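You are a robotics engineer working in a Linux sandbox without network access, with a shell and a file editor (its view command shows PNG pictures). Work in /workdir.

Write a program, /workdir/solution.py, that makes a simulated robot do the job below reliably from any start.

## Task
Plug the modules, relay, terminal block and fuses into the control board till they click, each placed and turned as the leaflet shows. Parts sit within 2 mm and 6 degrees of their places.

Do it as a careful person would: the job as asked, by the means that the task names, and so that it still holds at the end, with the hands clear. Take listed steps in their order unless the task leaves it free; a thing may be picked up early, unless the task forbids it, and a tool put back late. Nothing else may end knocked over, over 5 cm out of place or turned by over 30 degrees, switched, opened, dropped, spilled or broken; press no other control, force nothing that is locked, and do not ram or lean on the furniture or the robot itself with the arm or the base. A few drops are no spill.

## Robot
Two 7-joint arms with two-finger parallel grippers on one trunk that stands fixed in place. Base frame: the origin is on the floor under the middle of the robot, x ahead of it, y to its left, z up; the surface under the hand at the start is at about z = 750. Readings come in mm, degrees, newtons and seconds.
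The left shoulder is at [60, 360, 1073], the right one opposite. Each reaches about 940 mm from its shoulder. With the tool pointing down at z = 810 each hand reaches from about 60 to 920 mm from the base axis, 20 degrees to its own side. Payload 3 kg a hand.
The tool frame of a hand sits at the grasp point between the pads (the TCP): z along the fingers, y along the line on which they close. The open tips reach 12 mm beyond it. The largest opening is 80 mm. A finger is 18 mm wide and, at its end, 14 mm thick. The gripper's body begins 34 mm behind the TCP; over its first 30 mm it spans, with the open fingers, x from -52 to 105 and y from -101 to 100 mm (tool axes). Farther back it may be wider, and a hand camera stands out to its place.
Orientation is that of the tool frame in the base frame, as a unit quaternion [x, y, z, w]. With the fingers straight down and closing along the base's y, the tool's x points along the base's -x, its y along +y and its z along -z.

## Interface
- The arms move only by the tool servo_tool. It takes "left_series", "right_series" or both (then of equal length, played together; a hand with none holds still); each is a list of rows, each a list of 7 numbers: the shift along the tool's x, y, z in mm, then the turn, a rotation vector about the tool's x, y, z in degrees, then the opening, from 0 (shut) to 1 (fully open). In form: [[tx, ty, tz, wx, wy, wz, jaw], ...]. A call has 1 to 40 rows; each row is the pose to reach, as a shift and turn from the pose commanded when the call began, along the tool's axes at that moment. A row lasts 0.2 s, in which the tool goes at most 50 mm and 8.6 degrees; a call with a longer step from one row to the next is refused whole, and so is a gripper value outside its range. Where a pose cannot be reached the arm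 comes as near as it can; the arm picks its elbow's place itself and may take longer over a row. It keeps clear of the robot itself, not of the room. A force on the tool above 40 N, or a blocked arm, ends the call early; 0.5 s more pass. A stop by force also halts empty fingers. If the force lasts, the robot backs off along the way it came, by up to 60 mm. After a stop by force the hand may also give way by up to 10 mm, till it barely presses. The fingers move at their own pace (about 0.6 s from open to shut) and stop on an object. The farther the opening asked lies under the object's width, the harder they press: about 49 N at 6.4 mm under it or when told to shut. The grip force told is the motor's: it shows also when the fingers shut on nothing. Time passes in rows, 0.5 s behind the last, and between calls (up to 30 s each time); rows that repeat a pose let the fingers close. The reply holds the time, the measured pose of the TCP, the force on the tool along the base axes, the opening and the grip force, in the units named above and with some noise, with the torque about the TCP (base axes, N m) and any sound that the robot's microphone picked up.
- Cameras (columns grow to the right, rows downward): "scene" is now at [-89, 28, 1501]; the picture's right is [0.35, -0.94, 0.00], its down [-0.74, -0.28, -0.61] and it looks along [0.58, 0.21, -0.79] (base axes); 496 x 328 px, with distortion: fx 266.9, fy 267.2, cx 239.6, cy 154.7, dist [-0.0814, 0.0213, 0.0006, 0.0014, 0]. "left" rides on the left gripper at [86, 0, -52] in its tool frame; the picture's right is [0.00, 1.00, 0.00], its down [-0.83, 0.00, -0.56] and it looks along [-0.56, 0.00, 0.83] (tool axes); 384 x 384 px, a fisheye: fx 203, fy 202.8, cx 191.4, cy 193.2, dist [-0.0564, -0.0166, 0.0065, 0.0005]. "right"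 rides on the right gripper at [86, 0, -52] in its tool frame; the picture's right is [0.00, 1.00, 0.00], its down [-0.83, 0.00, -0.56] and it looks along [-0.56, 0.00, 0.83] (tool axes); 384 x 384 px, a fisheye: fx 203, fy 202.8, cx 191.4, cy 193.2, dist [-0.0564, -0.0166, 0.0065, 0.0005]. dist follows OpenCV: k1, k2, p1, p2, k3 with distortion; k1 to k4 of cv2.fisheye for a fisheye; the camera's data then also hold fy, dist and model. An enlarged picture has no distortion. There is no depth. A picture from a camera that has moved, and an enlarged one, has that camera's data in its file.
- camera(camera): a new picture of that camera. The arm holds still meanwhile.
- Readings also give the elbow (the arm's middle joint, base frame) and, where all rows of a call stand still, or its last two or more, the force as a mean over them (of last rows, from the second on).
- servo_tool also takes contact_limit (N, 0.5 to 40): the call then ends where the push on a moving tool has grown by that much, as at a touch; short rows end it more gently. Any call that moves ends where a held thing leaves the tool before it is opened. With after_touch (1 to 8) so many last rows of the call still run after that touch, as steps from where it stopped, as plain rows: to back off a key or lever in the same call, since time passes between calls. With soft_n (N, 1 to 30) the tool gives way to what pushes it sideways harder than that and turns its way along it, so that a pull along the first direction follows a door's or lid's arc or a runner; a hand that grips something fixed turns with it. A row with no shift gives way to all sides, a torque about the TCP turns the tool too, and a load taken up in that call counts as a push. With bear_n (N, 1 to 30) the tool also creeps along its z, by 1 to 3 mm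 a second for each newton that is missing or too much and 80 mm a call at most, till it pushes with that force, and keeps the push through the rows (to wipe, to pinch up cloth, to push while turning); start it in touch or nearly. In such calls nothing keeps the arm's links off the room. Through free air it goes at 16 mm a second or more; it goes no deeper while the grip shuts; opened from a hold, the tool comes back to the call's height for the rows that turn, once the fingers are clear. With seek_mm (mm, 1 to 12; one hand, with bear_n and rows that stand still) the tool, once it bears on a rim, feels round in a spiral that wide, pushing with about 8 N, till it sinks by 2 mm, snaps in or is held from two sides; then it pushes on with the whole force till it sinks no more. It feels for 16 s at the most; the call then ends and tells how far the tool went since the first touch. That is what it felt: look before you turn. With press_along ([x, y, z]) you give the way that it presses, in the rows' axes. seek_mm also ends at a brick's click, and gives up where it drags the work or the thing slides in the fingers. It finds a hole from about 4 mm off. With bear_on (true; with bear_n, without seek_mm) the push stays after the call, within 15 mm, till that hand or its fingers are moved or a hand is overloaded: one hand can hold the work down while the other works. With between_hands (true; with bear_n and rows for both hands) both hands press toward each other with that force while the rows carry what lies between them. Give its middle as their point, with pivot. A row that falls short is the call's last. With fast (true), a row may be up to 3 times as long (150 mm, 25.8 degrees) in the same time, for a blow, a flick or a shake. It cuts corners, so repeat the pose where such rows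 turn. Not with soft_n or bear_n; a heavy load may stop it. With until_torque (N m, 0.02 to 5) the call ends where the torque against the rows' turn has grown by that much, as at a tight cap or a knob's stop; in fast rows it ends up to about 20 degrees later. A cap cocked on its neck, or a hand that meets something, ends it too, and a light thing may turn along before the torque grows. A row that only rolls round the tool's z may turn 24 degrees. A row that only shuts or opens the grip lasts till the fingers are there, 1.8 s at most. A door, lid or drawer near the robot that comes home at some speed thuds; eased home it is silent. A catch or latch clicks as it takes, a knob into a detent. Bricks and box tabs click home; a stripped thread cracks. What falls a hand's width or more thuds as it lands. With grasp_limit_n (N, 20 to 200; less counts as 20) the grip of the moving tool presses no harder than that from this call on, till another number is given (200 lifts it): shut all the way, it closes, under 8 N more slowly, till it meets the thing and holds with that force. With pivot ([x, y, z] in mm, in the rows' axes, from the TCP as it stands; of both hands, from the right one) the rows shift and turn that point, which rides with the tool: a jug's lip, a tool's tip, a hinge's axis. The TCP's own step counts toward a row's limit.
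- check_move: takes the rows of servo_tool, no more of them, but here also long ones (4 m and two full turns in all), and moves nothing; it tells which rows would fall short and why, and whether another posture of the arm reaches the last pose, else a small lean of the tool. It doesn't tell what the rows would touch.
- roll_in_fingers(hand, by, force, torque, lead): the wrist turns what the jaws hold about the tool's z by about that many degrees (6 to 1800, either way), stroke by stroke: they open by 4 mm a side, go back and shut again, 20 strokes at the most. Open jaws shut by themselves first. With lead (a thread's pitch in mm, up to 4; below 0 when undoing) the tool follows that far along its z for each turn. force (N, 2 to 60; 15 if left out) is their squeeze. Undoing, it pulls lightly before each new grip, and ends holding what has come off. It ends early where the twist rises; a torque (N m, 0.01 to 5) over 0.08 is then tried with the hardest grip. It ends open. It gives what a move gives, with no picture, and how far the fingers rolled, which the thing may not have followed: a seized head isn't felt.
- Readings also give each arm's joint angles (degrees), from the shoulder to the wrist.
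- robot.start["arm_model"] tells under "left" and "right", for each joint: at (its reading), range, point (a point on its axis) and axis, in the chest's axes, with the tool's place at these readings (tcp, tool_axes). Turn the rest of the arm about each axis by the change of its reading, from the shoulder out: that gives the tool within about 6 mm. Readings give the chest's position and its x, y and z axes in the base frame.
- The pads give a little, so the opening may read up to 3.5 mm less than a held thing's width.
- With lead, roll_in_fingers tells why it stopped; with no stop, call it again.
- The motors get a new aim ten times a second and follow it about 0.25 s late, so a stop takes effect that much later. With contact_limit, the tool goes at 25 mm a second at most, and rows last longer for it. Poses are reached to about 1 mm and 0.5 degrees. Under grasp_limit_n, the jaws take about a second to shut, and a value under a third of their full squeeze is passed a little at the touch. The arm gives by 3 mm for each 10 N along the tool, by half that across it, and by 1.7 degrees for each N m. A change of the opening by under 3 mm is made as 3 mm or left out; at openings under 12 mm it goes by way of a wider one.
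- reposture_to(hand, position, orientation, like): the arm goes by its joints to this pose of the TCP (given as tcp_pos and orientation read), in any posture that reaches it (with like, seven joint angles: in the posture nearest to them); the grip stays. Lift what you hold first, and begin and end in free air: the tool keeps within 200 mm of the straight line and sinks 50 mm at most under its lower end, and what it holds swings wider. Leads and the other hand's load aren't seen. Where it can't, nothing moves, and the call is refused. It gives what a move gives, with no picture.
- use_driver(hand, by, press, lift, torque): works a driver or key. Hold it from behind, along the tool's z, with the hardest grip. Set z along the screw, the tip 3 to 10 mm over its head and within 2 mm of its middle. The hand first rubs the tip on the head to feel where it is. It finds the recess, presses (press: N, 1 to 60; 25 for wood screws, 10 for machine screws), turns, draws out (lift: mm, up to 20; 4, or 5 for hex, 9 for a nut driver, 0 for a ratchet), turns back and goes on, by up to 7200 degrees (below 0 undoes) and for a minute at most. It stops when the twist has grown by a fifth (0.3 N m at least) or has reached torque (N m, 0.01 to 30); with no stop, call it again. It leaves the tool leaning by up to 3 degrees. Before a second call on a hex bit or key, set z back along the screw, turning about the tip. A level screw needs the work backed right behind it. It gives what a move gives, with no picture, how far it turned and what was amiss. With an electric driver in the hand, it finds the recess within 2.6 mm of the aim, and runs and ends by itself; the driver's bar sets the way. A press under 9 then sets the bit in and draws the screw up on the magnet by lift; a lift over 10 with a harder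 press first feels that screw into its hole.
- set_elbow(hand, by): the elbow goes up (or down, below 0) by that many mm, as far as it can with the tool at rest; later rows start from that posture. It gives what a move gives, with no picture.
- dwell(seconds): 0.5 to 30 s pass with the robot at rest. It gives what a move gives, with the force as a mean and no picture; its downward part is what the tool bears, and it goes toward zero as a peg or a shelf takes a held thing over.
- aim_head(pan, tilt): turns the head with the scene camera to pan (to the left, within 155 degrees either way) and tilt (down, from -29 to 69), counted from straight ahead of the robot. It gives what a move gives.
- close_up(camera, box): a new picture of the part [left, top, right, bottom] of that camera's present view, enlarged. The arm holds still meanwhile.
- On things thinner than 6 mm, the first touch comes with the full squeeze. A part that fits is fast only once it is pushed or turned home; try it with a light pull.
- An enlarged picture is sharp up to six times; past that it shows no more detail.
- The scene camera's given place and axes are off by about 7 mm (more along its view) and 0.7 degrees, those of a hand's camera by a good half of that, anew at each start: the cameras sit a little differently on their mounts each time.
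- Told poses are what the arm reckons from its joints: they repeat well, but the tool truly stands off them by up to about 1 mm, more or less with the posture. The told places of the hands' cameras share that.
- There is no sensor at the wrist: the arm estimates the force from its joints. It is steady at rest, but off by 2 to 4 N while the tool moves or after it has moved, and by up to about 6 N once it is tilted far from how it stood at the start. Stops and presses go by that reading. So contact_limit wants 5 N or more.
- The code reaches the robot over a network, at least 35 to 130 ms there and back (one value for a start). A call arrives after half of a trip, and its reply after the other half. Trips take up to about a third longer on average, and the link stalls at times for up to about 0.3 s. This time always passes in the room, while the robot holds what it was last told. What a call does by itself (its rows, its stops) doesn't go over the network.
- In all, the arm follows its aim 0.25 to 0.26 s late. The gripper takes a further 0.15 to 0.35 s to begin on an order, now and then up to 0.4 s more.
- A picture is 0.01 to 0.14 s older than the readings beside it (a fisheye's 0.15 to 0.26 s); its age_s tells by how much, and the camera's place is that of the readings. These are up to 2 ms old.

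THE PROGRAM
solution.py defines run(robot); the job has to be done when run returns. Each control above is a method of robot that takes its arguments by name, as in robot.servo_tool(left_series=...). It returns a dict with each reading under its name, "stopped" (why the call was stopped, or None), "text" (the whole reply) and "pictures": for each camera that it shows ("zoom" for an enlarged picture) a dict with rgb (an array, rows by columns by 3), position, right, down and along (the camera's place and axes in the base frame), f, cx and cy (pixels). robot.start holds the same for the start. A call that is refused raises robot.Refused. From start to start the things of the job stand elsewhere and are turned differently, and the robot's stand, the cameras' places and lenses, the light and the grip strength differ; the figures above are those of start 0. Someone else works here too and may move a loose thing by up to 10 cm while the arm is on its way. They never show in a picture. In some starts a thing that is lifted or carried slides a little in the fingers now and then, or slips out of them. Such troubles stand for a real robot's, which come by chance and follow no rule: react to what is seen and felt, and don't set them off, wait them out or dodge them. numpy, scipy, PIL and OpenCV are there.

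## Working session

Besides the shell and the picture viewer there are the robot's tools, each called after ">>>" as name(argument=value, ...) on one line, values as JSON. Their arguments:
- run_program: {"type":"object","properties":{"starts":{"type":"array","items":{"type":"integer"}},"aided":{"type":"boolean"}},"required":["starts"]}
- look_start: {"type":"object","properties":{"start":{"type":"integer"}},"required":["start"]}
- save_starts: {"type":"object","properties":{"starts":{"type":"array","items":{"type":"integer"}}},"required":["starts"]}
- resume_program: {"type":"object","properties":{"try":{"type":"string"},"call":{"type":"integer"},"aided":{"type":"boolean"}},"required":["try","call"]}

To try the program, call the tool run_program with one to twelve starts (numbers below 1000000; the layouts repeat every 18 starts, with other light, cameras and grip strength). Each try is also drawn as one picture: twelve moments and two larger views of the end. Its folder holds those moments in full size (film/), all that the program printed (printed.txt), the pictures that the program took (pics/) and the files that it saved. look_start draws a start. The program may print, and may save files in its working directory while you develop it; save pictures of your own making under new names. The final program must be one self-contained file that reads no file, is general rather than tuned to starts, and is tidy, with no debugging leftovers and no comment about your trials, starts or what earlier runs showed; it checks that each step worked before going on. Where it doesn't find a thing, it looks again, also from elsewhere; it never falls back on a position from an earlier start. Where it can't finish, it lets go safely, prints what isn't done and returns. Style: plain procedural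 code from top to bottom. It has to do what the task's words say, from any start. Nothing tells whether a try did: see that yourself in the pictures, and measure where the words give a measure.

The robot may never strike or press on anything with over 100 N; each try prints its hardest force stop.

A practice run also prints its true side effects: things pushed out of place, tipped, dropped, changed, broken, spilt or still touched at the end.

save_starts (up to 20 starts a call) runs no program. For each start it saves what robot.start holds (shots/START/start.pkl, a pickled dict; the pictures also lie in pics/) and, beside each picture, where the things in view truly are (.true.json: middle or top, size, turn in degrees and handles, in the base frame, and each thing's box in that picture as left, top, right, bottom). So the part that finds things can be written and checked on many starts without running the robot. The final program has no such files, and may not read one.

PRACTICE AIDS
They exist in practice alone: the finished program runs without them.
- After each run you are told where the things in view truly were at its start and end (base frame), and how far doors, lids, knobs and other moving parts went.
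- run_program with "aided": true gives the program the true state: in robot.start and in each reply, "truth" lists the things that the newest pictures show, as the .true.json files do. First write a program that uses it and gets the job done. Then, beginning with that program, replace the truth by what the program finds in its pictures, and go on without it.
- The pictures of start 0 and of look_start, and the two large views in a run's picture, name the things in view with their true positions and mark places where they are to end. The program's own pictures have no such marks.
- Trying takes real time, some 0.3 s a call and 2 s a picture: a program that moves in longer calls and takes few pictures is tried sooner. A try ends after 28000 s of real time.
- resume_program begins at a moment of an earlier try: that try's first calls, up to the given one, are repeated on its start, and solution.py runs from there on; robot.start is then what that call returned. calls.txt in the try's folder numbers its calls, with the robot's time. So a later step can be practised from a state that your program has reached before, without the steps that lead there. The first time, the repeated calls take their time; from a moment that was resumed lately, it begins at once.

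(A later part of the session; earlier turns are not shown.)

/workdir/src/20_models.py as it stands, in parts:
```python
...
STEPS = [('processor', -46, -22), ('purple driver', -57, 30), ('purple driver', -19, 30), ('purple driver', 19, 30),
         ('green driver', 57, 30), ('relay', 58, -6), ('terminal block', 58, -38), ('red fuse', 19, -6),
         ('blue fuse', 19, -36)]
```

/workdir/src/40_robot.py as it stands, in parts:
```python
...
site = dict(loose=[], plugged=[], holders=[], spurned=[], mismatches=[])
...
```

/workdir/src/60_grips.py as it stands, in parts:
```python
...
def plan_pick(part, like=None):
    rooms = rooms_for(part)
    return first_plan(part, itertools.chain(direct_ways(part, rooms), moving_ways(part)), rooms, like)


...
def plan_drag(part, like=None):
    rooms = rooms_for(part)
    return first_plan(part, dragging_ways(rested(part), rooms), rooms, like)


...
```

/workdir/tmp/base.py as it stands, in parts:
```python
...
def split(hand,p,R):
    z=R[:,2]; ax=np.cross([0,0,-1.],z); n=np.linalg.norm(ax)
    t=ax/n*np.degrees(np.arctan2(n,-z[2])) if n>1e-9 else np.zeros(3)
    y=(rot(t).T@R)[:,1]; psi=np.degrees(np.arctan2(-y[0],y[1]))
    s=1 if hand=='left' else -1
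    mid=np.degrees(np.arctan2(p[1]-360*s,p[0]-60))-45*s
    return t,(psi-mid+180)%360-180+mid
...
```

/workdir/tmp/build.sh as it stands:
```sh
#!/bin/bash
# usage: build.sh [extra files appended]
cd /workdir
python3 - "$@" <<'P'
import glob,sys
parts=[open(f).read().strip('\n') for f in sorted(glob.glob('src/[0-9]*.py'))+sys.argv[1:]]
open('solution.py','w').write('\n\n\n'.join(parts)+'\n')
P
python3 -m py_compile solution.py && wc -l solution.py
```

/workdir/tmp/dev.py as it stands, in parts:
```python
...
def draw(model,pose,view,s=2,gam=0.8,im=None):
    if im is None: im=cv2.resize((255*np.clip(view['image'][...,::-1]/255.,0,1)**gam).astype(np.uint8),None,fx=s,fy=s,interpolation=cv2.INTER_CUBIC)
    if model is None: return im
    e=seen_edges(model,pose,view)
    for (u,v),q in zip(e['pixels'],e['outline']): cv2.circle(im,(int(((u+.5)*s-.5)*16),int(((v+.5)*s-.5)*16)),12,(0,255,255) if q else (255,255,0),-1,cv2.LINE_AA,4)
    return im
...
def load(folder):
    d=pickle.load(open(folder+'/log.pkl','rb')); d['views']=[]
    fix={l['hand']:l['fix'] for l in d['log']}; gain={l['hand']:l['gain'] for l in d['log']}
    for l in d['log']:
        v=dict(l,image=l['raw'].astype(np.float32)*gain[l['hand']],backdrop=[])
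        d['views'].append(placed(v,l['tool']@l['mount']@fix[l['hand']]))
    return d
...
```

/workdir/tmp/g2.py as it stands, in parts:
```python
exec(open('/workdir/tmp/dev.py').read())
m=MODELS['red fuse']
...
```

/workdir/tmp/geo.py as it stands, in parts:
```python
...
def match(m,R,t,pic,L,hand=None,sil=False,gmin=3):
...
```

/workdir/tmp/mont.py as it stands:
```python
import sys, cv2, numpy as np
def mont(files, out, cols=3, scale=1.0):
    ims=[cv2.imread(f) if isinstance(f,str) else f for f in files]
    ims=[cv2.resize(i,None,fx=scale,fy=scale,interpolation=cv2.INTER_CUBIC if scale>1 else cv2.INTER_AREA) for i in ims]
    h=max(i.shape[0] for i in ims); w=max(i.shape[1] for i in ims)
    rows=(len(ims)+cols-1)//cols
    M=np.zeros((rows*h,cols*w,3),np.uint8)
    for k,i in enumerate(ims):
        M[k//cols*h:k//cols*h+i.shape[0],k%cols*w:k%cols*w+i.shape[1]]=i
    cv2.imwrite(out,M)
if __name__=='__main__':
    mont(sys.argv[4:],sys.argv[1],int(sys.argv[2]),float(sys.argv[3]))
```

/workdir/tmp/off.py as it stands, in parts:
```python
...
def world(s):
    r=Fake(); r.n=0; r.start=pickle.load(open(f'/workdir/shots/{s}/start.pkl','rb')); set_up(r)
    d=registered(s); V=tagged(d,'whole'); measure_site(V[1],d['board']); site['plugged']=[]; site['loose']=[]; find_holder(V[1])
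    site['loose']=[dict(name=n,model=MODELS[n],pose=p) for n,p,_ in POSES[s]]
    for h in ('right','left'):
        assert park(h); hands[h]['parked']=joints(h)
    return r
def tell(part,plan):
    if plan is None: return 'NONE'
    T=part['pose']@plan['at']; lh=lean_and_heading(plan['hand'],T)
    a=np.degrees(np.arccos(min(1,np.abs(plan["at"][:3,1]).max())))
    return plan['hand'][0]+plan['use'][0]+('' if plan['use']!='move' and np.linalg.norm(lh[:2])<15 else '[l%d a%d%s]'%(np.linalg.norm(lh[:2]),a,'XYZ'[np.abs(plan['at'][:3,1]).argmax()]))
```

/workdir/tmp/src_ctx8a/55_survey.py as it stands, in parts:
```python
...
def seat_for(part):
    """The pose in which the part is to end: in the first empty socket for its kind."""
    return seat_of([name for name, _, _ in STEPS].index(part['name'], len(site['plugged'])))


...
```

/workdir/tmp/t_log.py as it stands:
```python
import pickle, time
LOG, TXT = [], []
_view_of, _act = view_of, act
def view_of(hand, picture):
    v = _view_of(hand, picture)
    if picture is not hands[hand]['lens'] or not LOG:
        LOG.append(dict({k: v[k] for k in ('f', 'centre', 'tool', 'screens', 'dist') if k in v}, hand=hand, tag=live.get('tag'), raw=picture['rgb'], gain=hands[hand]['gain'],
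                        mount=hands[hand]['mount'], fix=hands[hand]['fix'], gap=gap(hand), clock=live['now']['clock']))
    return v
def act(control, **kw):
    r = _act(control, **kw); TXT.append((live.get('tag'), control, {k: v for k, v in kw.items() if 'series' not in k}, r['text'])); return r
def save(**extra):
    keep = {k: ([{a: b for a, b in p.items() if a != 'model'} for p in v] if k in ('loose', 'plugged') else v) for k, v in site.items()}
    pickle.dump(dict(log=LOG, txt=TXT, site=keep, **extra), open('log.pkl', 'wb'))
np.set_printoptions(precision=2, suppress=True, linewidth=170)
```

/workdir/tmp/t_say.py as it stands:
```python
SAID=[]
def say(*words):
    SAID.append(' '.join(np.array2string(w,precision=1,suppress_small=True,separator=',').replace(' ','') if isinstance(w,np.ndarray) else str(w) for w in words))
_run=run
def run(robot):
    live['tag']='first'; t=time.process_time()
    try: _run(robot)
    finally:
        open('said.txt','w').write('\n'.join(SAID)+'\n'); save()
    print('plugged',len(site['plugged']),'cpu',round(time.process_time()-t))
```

View /workdir/tmp/a.png

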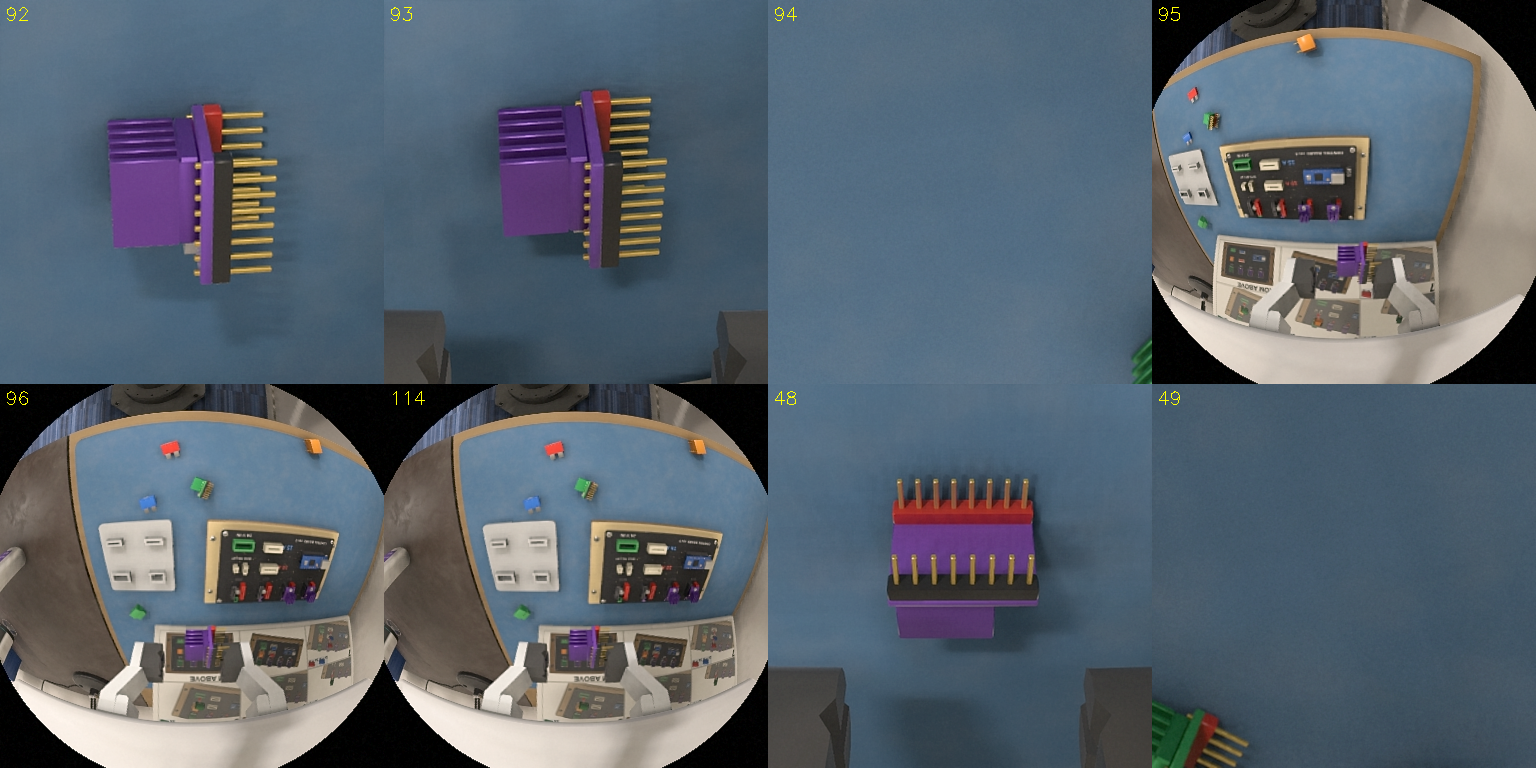

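```bash
cd /workdir && python3 - <<'E'
import glob,re
for f in sorted(glob.glob('runs/02[3-7]*/said.txt')):
    L=open(f).read().split('\n'); name=''
    for i,l in enumerate(L):
        if l.startswith('====='): name=l[6:]
        m=re.match(r'plan (\w+) (move|drag) (\S+) (\S+) (\S+)',l)
        if m:
            w=float(m.group(4))
            nxt=[x for x in L[i+1:i+9] if x.startswith(('gap','set down','LOST','drag'))]
            std=('driver' in name and 20.1<w<20.6) or ('relay' in name and w<19) 
            if not std: print(f.split('/')[1],name,m.group(1),m.group(2),m.group(3),w,m.group(5),nxt[:2])
E
```

```text
023_start1 terminal block 498 left move [0.,0.,0.,-28.3] 21.1 [8.3,-109.7,5.9] ['gap 20.1 20.8', 'set down [137.6,-118.1,12.4] 20.1 False']
023_start1 red fuse 615 left move [0.,0.,0.,-94.4] 19.3 [-115.,-150.,1.4] ['gap 17.9 19.2', 'set down [137.8,-113.7,12.6] 17.9 False']
023_start1 red fuse 862 left drag [0.,0.,0.,0.] 0.0 [23.9,-0.4,25.3] ['drag [1.1,0.,0.8,-0.2,-0.2,0.3] [11.6,43.5,0.]', 'dragged [13.1,43.9,-11.7,-0.2,-0.2,0.3] None']
023_start1 red fuse 890 left drag [0.,0.,0.,0.] 0.0 [26.4,2.4,24.6] ['drag [0.7,-0.4,0.6,0.1,0.1,-0.] [11.6,43.5,0.]', 'dragged [12.5,42.7,-11.2,-0.,0.1,-0.] None']
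023_start1 red fuse 922 left move [-14.9,-2.,0.,7.7] 19.9 [13.3,2.3,20.5] ['gap 18.6 20.2', 'LOST [3.8,-5.1,91.8] 0.0 unplanned']
023_start1 red fuse 953 left move [0.,0.,0.,-219.7] 17.9 [26.4,1.9,23.7] ['gap 25.5 20.0', 'set down [18.7,-11.8,38.8] 18.2 False']
023_start1 blue fuse 1044 left move [6.8,-13.4,0.,-62.9] 19.9 [104.2,14.1,7.6] ['gap 17.1 20.0', 'set down [144.6,-117.4,18.9] 17.5 False']
023_start1 blue fuse 1070 right move [6.7,-13.4,0.,-63.4] 20.0 [140.3,-115.,5.7] ['gap 17.1 18.5']
023_start11 in the way blue fuse left drag [-10.6,-10.6,0.,-45.] 0.0 [98.1,46.5,9.6] ['drag [0.4,-0.,0.5,0.2,-0.1,0.1] [-39.,-22.5,0.]', 'dragged [-35.4,-24.5,-9.1,0.1,-0.2,0.1] None']
023_start11 in the way blue fuse left move [-29.1,-7.4,0.,104.2] 24.7 [125.5,12.7,2.6] ['gap 6.5 25.2', 'LOST [102.5,3.8,51.8] 0.0 unplanned']
023_start11 purple driver 302 left move [0.,0.,0.,-26.5] 23.5 [-91.6,-75.7,5.1] ['gap 21.1 23.6', 'set down [161.,-100.2,12.6] 21.1 False']
023_start11 purple driver 401 left move [25.,-1.1,0.,87.4] 25.1 [-220.,7.4,5.] ['gap 19.6 24.0', 'set down [161.7,-96.4,21.6] 19.6 False']
023_start11 relay 614 right move [0.,0.,0.,-73.] 19.3 [116.9,-134.6,6.7] ['gap 18.1 19.3', 'set down [122.3,-113.9,13.1] 18.1 False']
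023_start11 blue fuse 839 right move [0.,0.,0.,94.] 19.1 [124.2,-15.,1.4] ['gap 17.6 19.1', 'set down [118.8,-114.8,12.9] 17.6 False']
023_start12 purple driver 155 left move [10.2,-8.1,0.,51.4] 24.7 [-183.,-65.7,7.6] ['gap 19.7 24.7', 'set down [119.8,-113.7,14.8] 19.7 False']
023_start12 purple driver 260 left move [0.,0.,0.,-143.4] 22.3 [-163.2,-10.2,7.7] ['gap 19.7 20.4', 'set down [120.4,-117.6,12.8] 19.7 False']
023_start12 relay 423 right move [13.,0.8,0.,93.7] 19.4 [165.3,71.7,8.4] ['gap 18.3 21.5', 'set down [138.7,-114.9,16.1] 18.3 False']
023_start12 terminal block 529 right move [0.,0.,0.,-47.9] 21.0 [63.1,-93.8,6.4] ['gap 20.0 20.7', 'set down [136.4,-117.3,13.7] 20.0 False']
023_start12 blue fuse 679 left move [0.,0.,0.,-6.4] 19.5 [-41.5,-91.9,2.1] ['gap 18.0 19.2', 'set down [141.4,-112.6,13.1] 18.0 False']
023_start7 in the way red fuse left move [3.3,-12.6,0.,14.8] 20.8 [50.7,91.1,2.3] ['gap 17.8 20.8', 'set down [141.7,-148.9,14.3] 17.8 False']
023_start7 purple driver 324 left move [6.4,-13.5,0.,115.5] 26.2 [-172.,60.1,6.7] ['gap 19.6 22.4', 'LOST [-136.6,34.5,67.9] 0.0 False']
024_start10 in the way red fuse left move [-6.6,-11.2,0.,-30.5] 23.9 [74.3,96.3,1.8] ['gap 21.3 23.9', 'set down [181.6,-113.6,14.1] 21.3 False']
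024_start10 purple driver 226 left move [0.,0.,0.,-195.9] 29.3 [-2.2,-78.8,6.9] ['gap 13.7 29.3', 'set down [139.,-147.9,12.6] 13.7 False']
024_start15 processor 22 right move [0.,0.,0.,168.] 46.5 [224.6,-126.5,11.] ['gap 45.9 46.4', 'set down [239.7,-114.8,13.7] 45.9 False']
024_start2 relay 743 right move [0.,0.,0.,116.5] 19.2 [22.,-154.6,6.6] ['gap 18.5 19.3', 'set down [142.6,-114.5,12.9] 18.5 False']
024_start2 terminal block 839 right move [0.,0.,0.,130.5] 22.7 [231.,37.7,10.1] []
024_start2 terminal block 871 right move [0.,0.,0.,-49.5] 22.6 [230.5,38.4,9.7] ['gap 20.4 23.1', 'set down [136.7,-116.5,12.9] 20.4 False']
024_start2 red fuse 971 left move [0.,0.,0.,-83.2] 19.2 [-57.5,-131.6,1.] ['gap 18.4 19.2', 'set down [143.9,-114.1,12.6] 18.4 False']
024_start2 red fuse 1283 left move [0.,0.,0.,90.2] 5.2 [18.8,-6.7,31.4] ['gap 4.6 5.4']
024_start2 red fuse 1317 left move [0.,0.,0.,1.2] 19.5 [18.6,-6.1,30.6] ['gap 24.0 19.2']
024_start2 red fuse 1347 left move [0.,0.,0.,1.9] 19.5 [18.6,-6.4,30.6] ['gap 24.0 19.2']
024_start2 red fuse 1375 left move [0.,0.,0.,2.2] 19.5 [18.9,-6.7,31.1] ['gap 24.1 19.2']
024_start2 red fuse 1404 left move [0.,0.,0.,-177.9] 19.5 [19.,-6.9,31.4] ['gap 24.1 19.2']
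024_start2 red fuse 1439 left move [0.,0.,0.,-178.] 19.5 [19.1,-7.,31.6] ['gap 24.1 19.2']
024_start2 red fuse 1473 left move [0.,0.,0.,-178.4] 19.5 [18.7,-6.4,30.9] ['gap 24.0 19.2']
024_start2 red fuse 1508 left move [0.,0.,0.,-88.4] 5.9 [19.,-6.6,31.] ['gap 10.0 5.3']
024_start2 red fuse 1538 left move [0.,0.,0.,1.8] 19.4 [18.5,-6.4,30.6] ['gap 18.4 19.2']
024_start4 purple driver 220 left move [0.,0.,0.,98.3] 23.5 [-118.6,42.1,6.9] ['gap 22.4 23.5', 'set down [118.4,-115.8,14.1] 21.3 False']
024_start4 terminal block 510 right move [0.,0.,0.,31.5] 19.6 [187.6,75.3,8.8] ['gap 18.9 19.6', 'set down [139.5,-114.2,13.7] 18.9 False']
024_start7 in the way red fuse left move [3.4,-12.5,0.,15.2] 20.8 [50.7,91.8,1.7] ['gap 18.2 20.8', 'set down [141.8,-149.3,14.9] 18.2 False']
024_start7 purple driver 323 left move [6.5,-13.5,0.,115.5] 26.2 [-171.7,60.3,6.8] ['gap 19.9 26.3', 'LOST [31.6,-103.5,18.4] 0.0 False']
024_start7 terminal block 578 left move [14.,-26.5,0.,-152.2] 25.7 [204.3,85.9,5.4] ['gap 19.9 25.9', 'set down [125.2,-101.2,15.9] 19.9 False']
024_start7 blue fuse 747 right move [0.,0.,0.,193.8] 19.3 [169.6,-82.1,0.4] ['gap 18.2 19.2', 'set down [120.2,-118.2,13.4] 18.2 False']
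025_start10 in the way red fuse left move [-6.6,-11.2,0.,-30.7] 23.9 [74.5,95.2,2.9] ['gap 21.3 23.9', 'set down [181.3,-113.6,13.8] 21.3 False']
025_start10 purple driver 209 left move [0.,0.,0.,-194.8] 29.3 [-2.,-79.1,7.5] []
025_start10 purple driver 243 left move [0.,0.,0.,-14.5] 29.4 [-2.1,-79.2,7.1] ['gap 13.7 29.3', 'set down [138.8,-147.4,12.1] 13.7 False']
025_start10 green driver 473 left move [-17.,-24.7,0.,-214.6] 24.8 [171.5,92.,7.4] ['gap 19.8 24.8', 'set down [140.3,-147.8,14.9] 19.8 False']
025_start10 relay 662 right move [0.,0.,0.,72.9] 19.2 [119.8,-94.1,8.1] ['gap 18.6 19.3', 'set down [142.,-143.6,12.4] 18.6 False']
025_start14 blue fuse 888 left move [1.3,-12.9,0.,5.6] 22.6 [124.7,87.9,0.4] ['gap 21.2 22.6', 'set down [142.5,-133.7,17.7] 17.8 False']
025_start14 blue fuse 996 left move [0.,0.,0.,92.2] 5.9 [16.8,-36.5,32.3] ['gap 4.5 5.4', 'set down [143.,-129.5,18.9] 4.5 False']
025_start14 blue fuse 1023 right move [0.,0.,0.,269.2] 5.4 [140.,-129.4,13.7] ['gap 18.3 19.2']
025_start14 blue fuse 1023 right move [0.1,-13.,0.,0.7] 19.2 [134.3,-114.,6.2] ['gap 18.3 19.2', 'set down [140.1,-126.9,12.5] 18.3 False']
025_start15 processor 22 right move [0.,0.,0.,168.] 46.3 [225.3,-126.3,9.9] ['gap 45.9 46.4', 'set down [240.,-115.1,15.1] 45.9 False']
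025_start15 green driver 384 left move [0.,0.,0.,-20.4] 27.8 [-36.3,-82.9,7.7] ['gap 20.2 25.7', 'set down [197.7,-100.1,12.9] 20.2 False']
025_start15 terminal block 594 right move [0.,0.,0.,270.1] 20.8 [58.1,-138.7,5.6] ['gap 20.4 20.7', 'set down [143.3,-114.5,12.9] 20.4 False']
025_start15 red fuse 696 right move [-2.4,-12.8,0.,-10.4] 21.1 [271.,46.5,2.4] ['gap 18.5 19.7', 'set down [140.1,-112.5,14.5] 18.5 False']
025_start15 blue fuse 796 right move [-8.5,-9.8,0.,-40.8] 22.2 [272.1,15.3,2.3] []
025_start15 blue fuse 827 right move [-23.2,-19.1,0.,129.4] 20.7 [273.2,16.4,0.8] ['gap 18.5 20.7', 'set down [134.1,-117.4,15.8] 18.5 False']
025_start2 relay 614 right move [0.,0.,0.,116.9] 19.2 [22.2,-155.,7.1] ['gap 18.5 19.3', 'set down [142.4,-113.4,11.6] 18.5 False']
025_start2 terminal block 720 right move [0.,0.,0.,-49.5] 22.6 [230.3,36.9,10.5] ['gap 21.8 23.1', 'set down [137.2,-116.3,11.7] 20.4 False']
025_start2 red fuse 820 left move [0.,0.,0.,96.9] 19.2 [-57.2,-131.6,1.5] ['gap 18.4 19.2', 'set down [142.8,-115.3,11.7] 18.4 False']
025_start2 red fuse 1171 left drag [8.6,-27.6,0.,-101.7] 0.0 [-0.7,-5.1,10.] []
025_start2 red fuse 1200 left drag [14.5,-3.9,0.,75.] 0.0 [-1.,-5.6,9.1] []
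025_start2 red fuse 1200 left drag [15.,0.,0.,90.] 0.0 [0.6,-6.5,7.8] []
025_start2 red fuse 1200 left drag [15.5,-24.4,0.,-86.7] 0.0 [2.3,-5.7,9.5] []
025_start2 red fuse 1258 left drag [15.1,-12.7,0.,-88.3] 0.0 [2.1,-7.6,8.9] []
025_start3 purple driver 249 left move [0.,0.,0.,-100.9] 20.6 [-49.1,-168.7,6.5] ['gap 20.0 20.4', 'set down [223.5,-129.5,13.] 20.0 False']
025_start3 purple driver 356 left move [0.,0.,0.,-9.4] 23.4 [26.5,78.1,7.] ['gap 22.4 23.5', 'set down [220.,-129.4,12.8] 22.4 False']
025_start3 terminal block 645 left move [0.,0.,0.,-135.6] 22.5 [44.6,-129.9,6.6] ['gap 20.4 20.7', 'set down [223.3,-132.2,12.8] 20.4 False']
025_start3 blue fuse 829 left move [0.,0.,0.,5.9] 21.7 [182.1,87.1,1.5] ['gap 18.0 19.1', 'set down [180.1,-144.7,12.9] 18.0 False']
025_start5 terminal block 689 left move [-6.6,-11.2,0.,-30.4] 20.8 [163.2,71.,5.8] ['gap 20.5 20.8', 'set down [141.9,-112.3,14.5] 20.5 False']
025_start5 red fuse 787 left move [0.,0.,0.,-153.] 19.3 [-106.9,-92.5,1.2] ['gap 18.2 19.2', 'set down [142.9,-118.,12.9] 18.2 False']
025_start5 red fuse 962 right move [0.,0.,0.,142.3] 7.0 [129.4,-118.4,15.7] ['gap 22.0 24.0', 'set down [139.8,-117.8,13.] 22.0 False']
025_start5 blue fuse 1071 right move [0.,0.,0.,90.2] 19.3 [104.6,-1.6,5.5] ['gap 18.2 19.2', 'set down [148.5,-114.5,13.2] 18.2 False']
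025_start5 blue fuse 1071 right move [0.,0.,0.,90.2] 19.2 [103.9,-3.4,6.7] ['gap 18.2 19.2', 'set down [148.5,-114.5,13.2] 18.2 False']
026_start0 terminal block 645 right move [20.3,-26.3,0.,189.5] 22.7 [111.8,59.,9.5] ['gap 20.4 22.7', 'set down [125.1,-118.6,22.3] 20.4 False']
026_start0 blue fuse 842 right move [2.1,-12.8,0.,9.4] 19.0 [168.6,45.,7.1] []
026_start0 blue fuse 842 right move [-0.7,-13.,0.,-2.9] 20.0 [166.6,45.1,3.8] []
026_start0 blue fuse 842 right move [2.1,-12.8,0.,9.4] 19.0 [166.7,46.5,6.9] ['gap 18.1 19.0', 'set down [139.4,-110.5,14.8] 18.1 False']
026_start0 blue fuse 842 right move [2.1,-12.8,0.,9.4] 19.0 [166.7,45.4,6.3] ['gap 18.1 19.0', 'set down [139.4,-110.5,14.8] 18.1 False']
026_start13 purple driver 304 left move [0.,0.,0.,-15.3] 25.1 [-73.9,-79.7,6.5] []
026_start13 purple driver 330 left move [0.,0.,0.,-185.1] 26.7 [-73.5,-79.8,6.9] ['gap 25.2 26.7', 'set down [120.,-114.2,12.6] 24.9 False']
026_start13 terminal block 609 right move [0.,0.,0.,94.7] 19.7 [112.5,-5.3,6.1] ['gap 18.8 19.6', 'set down [139.5,-115.3,13.] 18.8 False']
026_start13 blue fuse 793 left move [0.,0.,0.,57.] 19.3 [-151.1,-170.3,2.] ['gap 17.6 20.8', 'set down [139.3,-113.1,12.4] 17.6 False']
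026_start16 purple driver 228 left move [37.6,-20.9,0.,-119.] 20.8 [160.6,82.5,7.4] ['gap 19.8 21.5', 'set down [122.8,-115.9,16.] 19.8 False']
026_start16 terminal block 494 left move [0.,0.,0.,14.7] 19.6 [26.5,99.1,5.8] ['gap 19.1 19.6', 'set down [140.,-114.3,13.3] 19.1 False']
026_start16 red fuse 607 left move [0.,0.,0.,19.7] 19.4 [-60.2,-89.9,1.5] ['gap 18.2 19.2', 'set down [141.1,-117.5,13.5] 18.2 False']
026_start17 purple driver 182 left move [0.,0.,0.,-39.3] 23.6 [-169.,-76.6,9.1] ['gap 20.0 23.5', 'set down [122.2,-114.8,12.6] 20.0 False']
026_start17 purple driver 305 left move [23.3,18.9,0.,-51.] 22.0 [-188.,-119.5,9.6] ['gap 20.3 21.7', 'set down [124.4,-112.3,15.3] 20.3 False']
026_start17 green driver 428 left move [0.,0.,0.,-8.8] 25.4 [-48.5,-76.,9.9] ['gap 20.0 25.5', 'set down [120.1,-117.9,12.6] 20.0 False']
026_start17 relay 534 right move [0.,0.,0.,212.8] 20.0 [50.5,-129.4,9.8] ['gap 18.5 19.3', 'set down [120.9,-117.1,13.2] 18.5 False']
026_start17 terminal block 732 left move [0.,0.,0.,6.7] 20.7 [-101.9,-120.5,6.6] ['gap 20.3 20.7', 'set down [121.5,-118.6,12.8] 20.3 False']
026_start17 blue fuse 919 left move [0.,0.,0.,30.1] 19.3 [131.2,79.3,4.4] ['gap 18.3 19.2', 'set down [138.5,-112.2,12.8] 18.3 False']
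026_start2 relay 581 right move [0.,0.,0.,-63.] 19.2 [22.,-155.1,6.8] ['gap 18.5 19.3', 'set down [141.9,-113.6,13.2] 18.5 False']
026_start2 terminal block 685 right move [0.,0.,0.,130.6] 22.6 [230.7,37.5,9.8] ['gap 21.8 23.2', 'set down [136.7,-116.3,13.1] 20.4 False']
026_start2 red fuse 781 left move [0.,0.,0.,97.] 19.2 [-57.4,-131.9,1.3] ['gap 18.4 19.2', 'set down [143.1,-114.3,13.1] 18.4 False']
026_start2 blue fuse 905 left move [0.1,15.,0.,-0.5] 22.7 [82.5,-65.1,9.1] ['gap 20.7 23.0', 'set down [141.2,-122.3,14.9] 20.6 False']
026_start6 purple driver 168 left move [0.,0.,0.,-9.7] 25.1 [-19.6,-77.6,7.1] ['gap 21.6 25.4', 'set down [140.1,-114.3,13.4] 21.6 False']
026_start6 purple driver 280 left move [-4.,-29.7,0.,-187.6] 16.5 [-12.6,99.1,9.1] ['gap 14.8 16.8', 'set down [37.,6.1,35.1] 14.8 False']
026_start6 purple driver 335 left move [0.,0.,0.,-5.6] 15.4 [36.4,10.6,27.9] ['gap 14.6 15.3', 'set down [140.4,-117.6,21.9] 14.6 False']
026_start6 purple driver 431 right move [0.,0.,0.,91.8] 18.8 [73.9,14.2,17.] []
026_start6 purple driver 534 right move [-1.1,-15.,0.,175.8] 22.1 [77.,5.2,22.2] []
026_start6 purple driver 534 left move [1.,25.,0.,-182.4] 20.8 [77.,1.,25.3] []
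026_start6 purple driver 718 left move [0.1,-13.,0.,0.2] 15.3 [-19.5,72.4,10.4] ['gap 14.3 15.3', 'set down [-18.7,77.1,13.] 14.1 unplanned']
026_start6 purple driver 718 left move [0.,0.,0.,0.3] 15.3 [-18.8,71.4,10.8] ['gap 14.3 15.3', 'set down [-18.7,77.1,13.] 14.1 unplanned']
026_start6 purple driver 770 left move [0.,0.,0.,-0.] 15.3 [-18.7,71.3,10.8] ['gap 14.3 15.3', 'set down [-19.3,76.2,13.] 14.1 unplanned']
026_start6 purple driver 802 left move [0.,0.,0.,0.6] 15.3 [-19.3,71.4,11.1] ['gap 14.3 15.3', 'set down [-19.2,77.1,12.9] 14.1 unplanned']
026_start6 purple driver 836 left move [0.,0.,0.,0.5] 15.3 [-19.2,71.6,10.9] ['gap 14.3 15.3', 'set down [-19.2,76.4,13.] 14.1 unplanned']
026_start8 purple driver 174 right move [0.,0.,0.,33.6] 21.8 [30.2,-82.6,6.6] []
026_start8 purple driver 210 right move [0.,0.,0.,233.7] 20.7 [30.1,-82.5,6.5] ['gap 13.7 21.2', 'set down [163.5,-105.2,11.8] 13.7 False']
026_start8 purple driver 453 right move [0.,0.,0.,206.2] 14.9 [39.5,14.4,22.3] ['gap 19.4 20.3', 'set down [157.9,-109.2,17.2] 19.4 False']
026_start8 relay 666 right move [0.,0.,0.,188.8] 21.0 [-29.5,-105.2,7.3] ['gap 18.6 19.2', 'set down [120.3,-118.1,11.6] 18.6 False']
026_start8 relay 779 right move [0.,0.,0.,0.5] 19.6 [57.7,-9.7,33.4] ['gap 19.0 19.6', 'LOST [140.5,-101.5,30.6] 0.0 False']
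026_start8 relay 828 right move [0.,0.,0.,209.1] 21.3 [57.9,-19.9,27.5] ['gap 18.2 19.6', 'set down [123.,-120.9,14.2] 18.2 False']
026_start8 relay 882 right move [0.,0.,0.,30.9] 19.3 [117.1,-111.1,9.1] ['gap 18.6 19.2', 'set down [118.7,-116.1,14.] 18.6 False']
026_start8 terminal block 1017 right move [0.,0.,0.,-46.1] 19.6 [181.2,-15.8,11.4] ['gap 19.0 19.6', 'set down [120.1,-114.5,11.5] 19.0 False']
026_start8 blue fuse 1213 right move [0.,0.,0.,97.] 19.1 [119.6,-43.4,2.] ['gap 17.9 19.1', 'set down [120.5,-115.2,11.7] 17.9 False']
026_start9 purple driver 162 left move [0.,0.,0.,10.6] 23.3 [61.3,77.7,6.8] ['gap 20.7 23.3', 'set down [136.9,-97.5,12.7] 20.7 False']
026_start9 relay 443 right move [0.,0.,0.,-5.7] 19.2 [225.1,82.6,7.] ['gap 18.6 19.2']
026_start9 relay 480 right move [0.,0.,0.,-4.4] 19.2 [225.3,81.6,7.5] ['gap 18.6 19.2']
026_start9 relay 527 right move [-1.1,-15.,0.,175.7] 19.4 [224.9,80.7,7.4] ['gap 18.4 19.2', 'set down [119.2,-103.9,15.1] 18.4 False']
026_start9 terminal block 688 right move [0.,0.,0.,244.3] 19.7 [126.9,30.,6.3] ['gap 19.1 22.8', 'set down [119.9,-100.4,13.1] 19.1 False']
026_start9 blue fuse 890 left move [13.,-1.,0.,85.6] 19.1 [-181.3,-86.7,1.] ['gap 17.9 19.1', 'set down [118.3,-116.9,14.4] 17.9 False']
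027_start23 terminal block 576 left move [-6.6,-11.2,0.,-30.3] 20.8 [162.9,71.3,4.9] ['gap 20.4 20.7', 'set down [121.6,-113.3,14.4] 20.4 False']
027_start23 red fuse 683 left move [0.,0.,0.,-153.] 19.2 [-107.2,-92.2,1.4] ['gap 18.3 19.2', 'set down [121.5,-118.,12.8] 18.3 False']
027_start23 blue fuse 809 left move [0.,0.,0.,-89.6] 19.2 [104.4,-2.5,6.9] ['gap 18.3 19.2', 'set down [127.9,-115.2,12.9] 18.3 False']
027_start24 purple driver 187 left move [0.,0.,0.,-20.1] 23.6 [-19.3,-77.8,7.] ['gap 21.5 25.5', 'set down [121.4,-114.7,11.9] 21.5 False']
027_start24 relay 555 left move [0.,0.,0.,-86.9] 23.5 [112.5,49.9,6.8] ['gap 21.0 23.7', 'set down [119.8,-115.2,12.] 21.0 False']
027_start24 terminal block 736 right move [0.,0.,0.,221.7] 12.7 [111.6,-147.7,9.8] []
027_start24 terminal block 736 right move [8.8,-9.6,0.,42.6] 12.7 [112.7,-147.3,10.3] []
027_start24 terminal block 736 right move [0.,0.,0.,42.9] 12.6 [113.9,-149.1,10.1] ['gap 12.5 12.7', 'set down [120.4,-117.1,14.8] 12.5 False']
027_start24 terminal block 736 right move [0.,0.,0.,222.] 12.6 [112.7,-148.2,8.8] ['gap 12.5 12.7', 'set down [120.4,-117.1,14.8] 12.5 False']
027_start24 terminal block 822 right move [0.,0.,0.,-3.1] 12.7 [121.,-105.3,9.9] []
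027_start24 terminal block 822 right move [0.,0.,0.,-2.7] 12.7 [121.4,-106.8,10.4] []
027_start24 terminal block 822 right move [0.,0.,0.,-2.6] 12.6 [121.3,-106.4,10.5] []
027_start24 terminal block 870 right move [0.,0.,0.,266.4] 20.7 [120.6,-104.5,9.7] ['gap 20.2 20.7', 'set down [119.5,-117.5,13.8] 20.2 False']
027_start24 red fuse 997 right move [0.,0.,0.,210.5] 19.4 [173.,36.4,8.2] ['gap 18.2 19.2', 'set down [134.9,-109.,12.1] 18.2 False']
027_start24 blue fuse 1121 left move [0.,0.,0.,115.3] 19.3 [-168.7,-91.2,1.7] ['gap 18.2 20.8', 'set down [148.2,-110.,13.] 18.2 False']
027_start25 in the way red fuse left move [3.3,-12.6,0.,14.9] 20.8 [50.8,91.8,1.3] ['gap 17.5 20.8', 'set down [141.,-148.5,14.7] 17.5 False']
027_start25 purple driver 393 left move [14.9,1.5,0.,5.8] 22.4 [-172.2,60.3,6.6] ['gap 21.2 22.3', 'set down [82.7,-144.,18.9] 19.1 False']
027_start26 purple driver 196 right move [0.,0.,0.,233.8] 20.7 [30.2,-82.5,6.5] ['gap 13.4 21.3', 'set down [164.3,-106.,12.7] 13.4 False']
027_start26 relay 515 right move [0.,0.,0.,189.2] 21.2 [-29.5,-105.2,7.7] ['gap 18.5 19.2', 'set down [140.1,-117.8,12.7] 18.5 False']
027_start26 terminal block 638 right move [0.,0.,0.,-46.2] 19.6 [181.5,-15.7,11.] ['gap 19.0 19.7', 'set down [139.3,-115.3,12.7] 19.0 False']
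027_start26 blue fuse 834 right move [0.,0.,0.,276.7] 19.1 [119.8,-43.2,1.5] ['gap 18.0 19.1', 'set down [138.9,-115.5,12.6] 18.0 False']
027_start27 purple driver 186 left move [0.,0.,0.,10.4] 23.3 [61.4,77.9,6.6] ['gap 20.5 23.2', 'set down [116.8,-97.5,12.6] 20.9 False']
027_start27 relay 548 right move [0.,0.,0.,-5.9] 19.2 [225.5,82.5,7.3] ['gap 18.7 19.2', 'set down [139.5,-103.4,12.1] 18.7 False']
027_start27 terminal block 677 right move [0.,0.,0.,75.7] 22.9 [127.3,30.5,5.3] ['gap 19.1 22.8', 'set down [120.,-99.8,11.9] 19.1 False']
027_start27 blue fuse 924 left move [13.,-1.,0.,85.6] 19.0 [-181.,-86.3,1.1] ['gap 18.0 19.0', 'set down [117.1,-117.9,14.3] 18.0 False']
027_start30 purple driver 173 left move [10.2,-8.1,0.,51.7] 24.8 [-184.8,-65.7,5.8] ['gap 20.2 24.7', 'set down [140.,-112.4,13.6] 20.2 False']
027_start30 purple driver 338 left move [0.,0.,0.,37.3] 22.2 [-163.7,-10.4,7.1] ['gap 19.9 22.4', 'set down [138.8,-112.6,11.8] 19.9 False']
027_start30 relay 520 right move [0.,0.,0.,5.5] 21.2 [165.7,73.3,7.1] ['gap 21.0 21.2', 'set down [139.4,-114.8,11.9] 21.0 False']
027_start30 terminal block 638 right move [0.,0.,0.,-47.3] 21.1 [63.1,-93.8,5.6] ['gap 20.4 20.7', 'set down [136.8,-118.,11.9] 20.4 False']
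027_start30 blue fuse 815 left move [0.,0.,0.,-6.] 19.3 [-41.9,-91.9,1.7] ['gap 18.2 19.2', 'set down [140.4,-111.1,11.9] 18.2 False']
027_start34 purple driver 242 left move [37.6,-20.8,0.,-119.] 21.1 [161.2,83.4,6.9] ['gap 20.0 20.8', 'set down [119.8,-114.7,15.6] 20.0 False']
027_start34 terminal block 548 left move [0.,0.,0.,14.4] 19.7 [26.7,99.4,6.3] ['gap 18.8 19.7', 'set down [140.4,-114.5,12.9] 19.1 False']
027_start34 red fuse 664 left move [0.,0.,0.,-160.3] 19.4 [-59.7,-89.8,2.3] ['gap 18.3 19.3', 'set down [140.7,-118.,12.8] 18.3 False']
027_start35 purple driver 285 left move [0.,0.,0.,141.1] 23.6 [-172.1,-76.5,6.5] ['gap 20.8 23.6', 'set down [123.8,-114.3,12.5] 20.8 False']
027_start35 purple driver 404 left move [22.9,19.4,0.,-49.8] 21.7 [-191.5,-120.,6.8] ['gap 20.4 21.7', 'set down [123.7,-113.3,15.2] 20.4 False']
027_start35 green driver 504 left move [0.,0.,0.,-8.3] 25.3 [-49.7,-75.8,6.6] ['gap 20.0 25.7', 'set down [119.7,-117.6,12.5] 20.0 False']
027_start35 relay 613 right move [0.,0.,0.,212.9] 19.3 [50.2,-129.9,7.1] ['gap 18.4 19.2', 'set down [121.7,-117.1,12.7] 18.4 False']
027_start35 terminal block 716 left move [0.,0.,0.,-172.1] 21.8 [-103.7,-120.7,4.3] ['gap 20.4 20.8', 'set down [120.3,-118.5,12.6] 20.4 False']
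027_start35 blue fuse 914 left move [0.,0.,0.,31.1] 19.3 [131.2,81.2,1.8] ['gap 18.4 19.2', 'set down [138.7,-111.5,12.5] 18.4 False']
```

```bash
cd /workdir && cat tmp/p.py; cat tmp/off.py; cat tmp/h2.py; python3 tmp/p.py 027_start24 027_start27 027_start35 | cut -c1-200
```

```text
import sys,re,numpy as np
for r in sys.argv[1:]:
    out=[];name=''
    for l in open('/workdir/runs/%s/said.txt'%r):
        w=l.split()
        if l.startswith('=====') and 'way' not in l: name=w[1][:3]+w[2][:1]*(not w[2].isdigit())
        elif l.startswith('seek'): out.append('| %s %s'%(name,'ok' if 'True' in l else 'z'+w[1].split(',')[2]))
        elif l.startswith(('felt','sought')): out.append(w[0][0]+'%.1f,%.1f,%.1f'%tuple(eval(w[1])[:3]))
        elif l.startswith('touch'): out.append('t'+w[1]+':')
        elif l.startswith('press'): out.append('%.0f'%float(w[1].strip('[]').split(',')[2])+'/%.1f'%np.hypot(*eval(w[2])[:2])*(len(w)>4)+('C' if 'True' in l else '')+('S' if 'stop' in l else ''))
        elif l.startswith(('NOT','STRAY','LOST','FIXED','badly','no way','not off','no plan','turned','not seen','neigh','dragged')): out.append('<'+' '.join(w[:2] if w[0] in('no','not') else w[:1])+'>')
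    print(r,' '.join(out)[:int(1100)])
exec(open('/workdir/tmp/s6.py').read().split("def support")[0])
import time
if not os.path.exists('/workdir/tmp/poses.pkl'):
    R=pickle.load(open('/workdir/tmp/cands.pkl','rb')); out=[]
    for res in R:
        L=[]
        for t,C in res:
            good=[c for c in C if (lambda e:e[0]<7 and abs(e[1])<12 and abs(e[2])<15)(wrong(t,c[0]))] or C
            pose=max(good,key=lambda c:c[1])[0]; M=MODELS[SHORT[t['name']]]
            L.append((SHORT[t['name']],nudged(pose,np.r_[np.array(t['centre'])-carry(pose,M['middle']),0,0,0]),len(good)<len(C)))
        out.append(L)
    pickle.dump(out,open('/workdir/tmp/poses.pkl','wb'))
POSES=pickle.load(open('/workdir/tmp/poses.pkl','rb'))
class Fake:
    class Refused(Exception): pass
    def reposture_to(s,hand,position,orientation,like):
        n=dict(live['now']); n[hand+'_tcp_pos']=position; n[hand+'_orientation']=orientation; n[hand+'_joint angles']=like; n['stopped']=None; s.n+=1; return n
def world(s):
    r=Fake(); r.n=0; r.start=pickle.load(open(f'/workdir/shots/{s}/start.pkl','rb')); set_up(r)
    d=registered(s); V=tagged(d,'whole'); measure_site(V[1],d['board']); site['plugged']=[]; site['loose']=[]; find_holder(V[1])
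    site['loose']=[dict(name=n,model=MODELS[n],pose=p) for n,p,_ in POSES[s]]
    for h in ('right','left'):
        assert park(h); hands[h]['parked']=joints(h)
    return r
def tell(part,plan):
    if plan is None: return 'NONE'
    T=part['pose']@plan['at']; lh=lean_and_heading(plan['hand'],T)
    a=np.degrees(np.arccos(min(1,np.abs(plan["at"][:3,1]).max())))
    return plan['hand'][0]+plan['use'][0]+('' if plan['use']!='move' and np.linalg.norm(lh[:2])<15 else '[l%d a%d%s]'%(np.linalg.norm(lh[:2]),a,'XYZ'[np.abs(plan['at'][:3,1]).argmax()]))
exec(open('/workdir/tmp/off.py').read())
L=int(sys.argv[1]); name=sys.argv[2]; filled=int(sys.argv[3]); zone=sys.argv[4]
world(L); site['loose']=[]; site['plugged']=[dict(name=n,model=MODELS[n],pose=seat_of(k)) for k,(n,_,_) in enumerate(STEPS[:filled])]
M=MODELS[name]
def drop(x,y,rng):
    for _ in range(30):
        side=[(90,0,0),(-90,0,0),(0,90,0),(0,-90,0)][rng.integers(2 if 'fuse' in name or 'term' in name else 4)]
        if name=='processor': side=[(0,0,0),(180,0,0)][rng.integers(2)]
        p=dict(name=name,model=M,pose=frame((0,0,rng.uniform(0,360)))@frame(side))
        base=17 if abs(x)<85 and abs(y)<55 else 0
        p['pose'][:3,3]+=carry(site['mat'],(x,y,base+0.3))-(*middle_of(p)[:2],heights(p).min())
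        room=np.vstack([solids(pose,m['low'],m['high'],0) for m,pose in fixtures()+bodies(site['plugged'])]+[solids(site['borders'][1],(-1500,35,-800),(1500,400,1500),0),solids(site['borders'][0]@frame((-26,0,0)),(-900,0,-100),(900,400,900),0)])
        if clearance(solids(p['pose'],M['low'],M['high'],0),room)>=0: return p
def job(a):
    x,y=a; p=drop(x,y,np.random.default_rng(int(x*1000+y+10**6)))
    if p is None: return '.'
    site['loose']=[p]; plan=plan_pick(p)
    if plan: return {'give':'g','plug':'p','move':'m'}[plan['use']]
    return 'D' if plan_drag(p) else 'X'
xs,ys={'all':((-255,-235,-210,-170,-120,-60,0,60,120,180,240,280),(125,105,85,72,40,-20,-80,-150,-190)),'board':(range(-78,80,12),range(48,-50,-12))}[zone]
t=time.time()
with Pool(2) as p: R=p.map(job,[(x,y) for y in ys for x in xs],1)
print([ (carry(inverse(site['mat']),b[:3,3]).round(0).tolist()[:2], round(turn_of(b)[2])) for b in site['borders']], list(xs),'%.0fs'%(time.time()-t))
for k,y in enumerate(ys): print('%5d'%y,' '.join(R[k*len(xs):(k+1)*len(xs)]))
027_start24 f0.6,-0.4,5.9 s0.2,1.1,4.1 7/0.2 10/0.1 16/0.0 14/0.1C | pro ok f0.3,0.0,5.0 6/0.0 10/0.0 13/0.1 11/0.2C | purd ok <not offered> <LOST> f0.9,-0.0,4.8 10/0.3 12/0.6 13/0.2C | purd ok f0.4,0
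027_start27 f-0.5,-0.2,6.0 s-0.8,0.1,5.1 4/0.8 13/0.6 18/0.7 22/0.7 25/0.9 0/0.7CS | pro ok f0.9,-0.3,5.5 s-1.2,-0.3,5.3 4/0.2 10/0.2 14/0.2 18/0.3 20/0.2 21/0.6C | purd ok f0.6,-0.3,4.7 9/0.3 14/0.2 
027_start35 <no plan> f0.5,-0.4,6.5 s0.2,-1.7,4.7 7/0.2 11/0.1 15/0.2 14/0.2C | pro ok t1.0: 13/0.1 15/0.1 22/0.1 27/0.1 33/0.1 1/1.8S t0.0: 8/0.1 15/0.1 21/0.1 25/0.0 32/0.0 32/0.0 f0.7,0.2,5.0 s-0.8
```

```bash
cd /workdir && cat > tmp/h5.py <<'E'
exec(open('/workdir/tmp/off.py').read())
_mw=moving_ways
def nopin(part):
    for hand,grip in _mw(part):
        if abs(grip['at'][2,1])<float(sys.argv[1]) or part['name'].endswith('block'): yield hand,grip
def job(s):
    global moving_ways
    world(s); out=[]
    order=sorted(site['loose'],key=lambda p:[n for n,_,_ in STEPS].index(p['name']))
    for p in order:
        moving_ways=_mw; a=plan_pick(p)
        if a is not None and a['use']=='move' and abs(a['at'][2,1])>=float(sys.argv[1]) and not p['name'].endswith('block'):
            moving_ways=nopin; b=plan_pick(p)
            out.append('%s %s z%.2f->%s %s'%(p['name'][:3]+p['name'].split()[-1][:2],tell(p,a),abs(a['at'][2,1]),tell(p,b),'' if b else 'drag' if plan_drag(p) else 'NODRAG'))
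        site['plugged'].append(dict(p,pose=seat_for(p))); site['loose']=[o for o in site['loose'] if o is not p]
    return s,out
with Pool(2) as p:
    for s,o in p.map(job,range(18),1): print(s,' | '.join(o))
E
tmp/build.sh tmp/t_log.py tmp/t_say.py; time python3 tmp/h5.py 0.8
```

```text
1873 solution.py
0 blufu rm[l13 a3Z] z1.00->NONE drag
1 
2 
3 purdr lm[l0 a14Z] z0.97->lm[l19 a39Z]  | blufu lm[l0 a3Z] z1.00->lm[l0 a40X] 
4 relre rm[l0 a2Z] z1.00->rm[l0 a30X] 
5 
6 purdr lm[l0 a13Z] z0.97->lm[l19 a33Y]  | relre rm[l0 a10Z] z0.98->rm[l19 a14X] 
7 
8 blufu rm[l0 a3Z] z1.00->NONE drag
9 blufu lm[l13 a2Z] z1.00->lm[l13 a40Z] 
10 redfu lm[l13 a20Z] z0.94->NONE NODRAG
11 purdr lm[l0 a13Z] z0.97->lm[l14 a24Y] 
12 
13 purdr lm[l0 a13Z] z0.97->lm[l0 a40Z] 
14 
15 
16 
17 
real	1m3.734s
user	2m0.311s
sys	0m0.494s
```

```bash
cd /workdir && python3 - <<'E'
exec(open('/workdir/tmp/dev.py').read())
V=pickle.load(open('runs/027_start25/log.pkl','rb'))['log']
idx=[i for i,v in enumerate(V) if 'dist' in v and i>=95]
print(len(idx),[(i,round(V[i]['clock']),round(V[i]['gap'],1)) for i in idx][:14])
ims=[]
for i in idx[:12]:
    im=draw(None,None,dict(image=V[i]['raw']*V[i]['gain']),1)[215:335,120:270]; im=cv2.resize(im,(384,307),interpolation=cv2.INTER_CUBIC); cv2.putText(im,str(i),(5,20),0,.6,(0,255,255)); ims.append(im)
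mont(ims,'/workdir/tmp/a.png',4)
E
```

```text
36 [(95, 447, 31.1), (96, 450, 31.1), (113, 453, 31.1), (114, 468, 31.1), (115, 471, 31.1), (116, 477, 31.1), (197, 491, 31.1), (198, 524, 31.1), (199, 528, 31.1), (200, 533, 31.1), (201, 536, 31.1), (202, 537, 31.1), (317, 557, 31.1), (318, 591, 31.1)]
```

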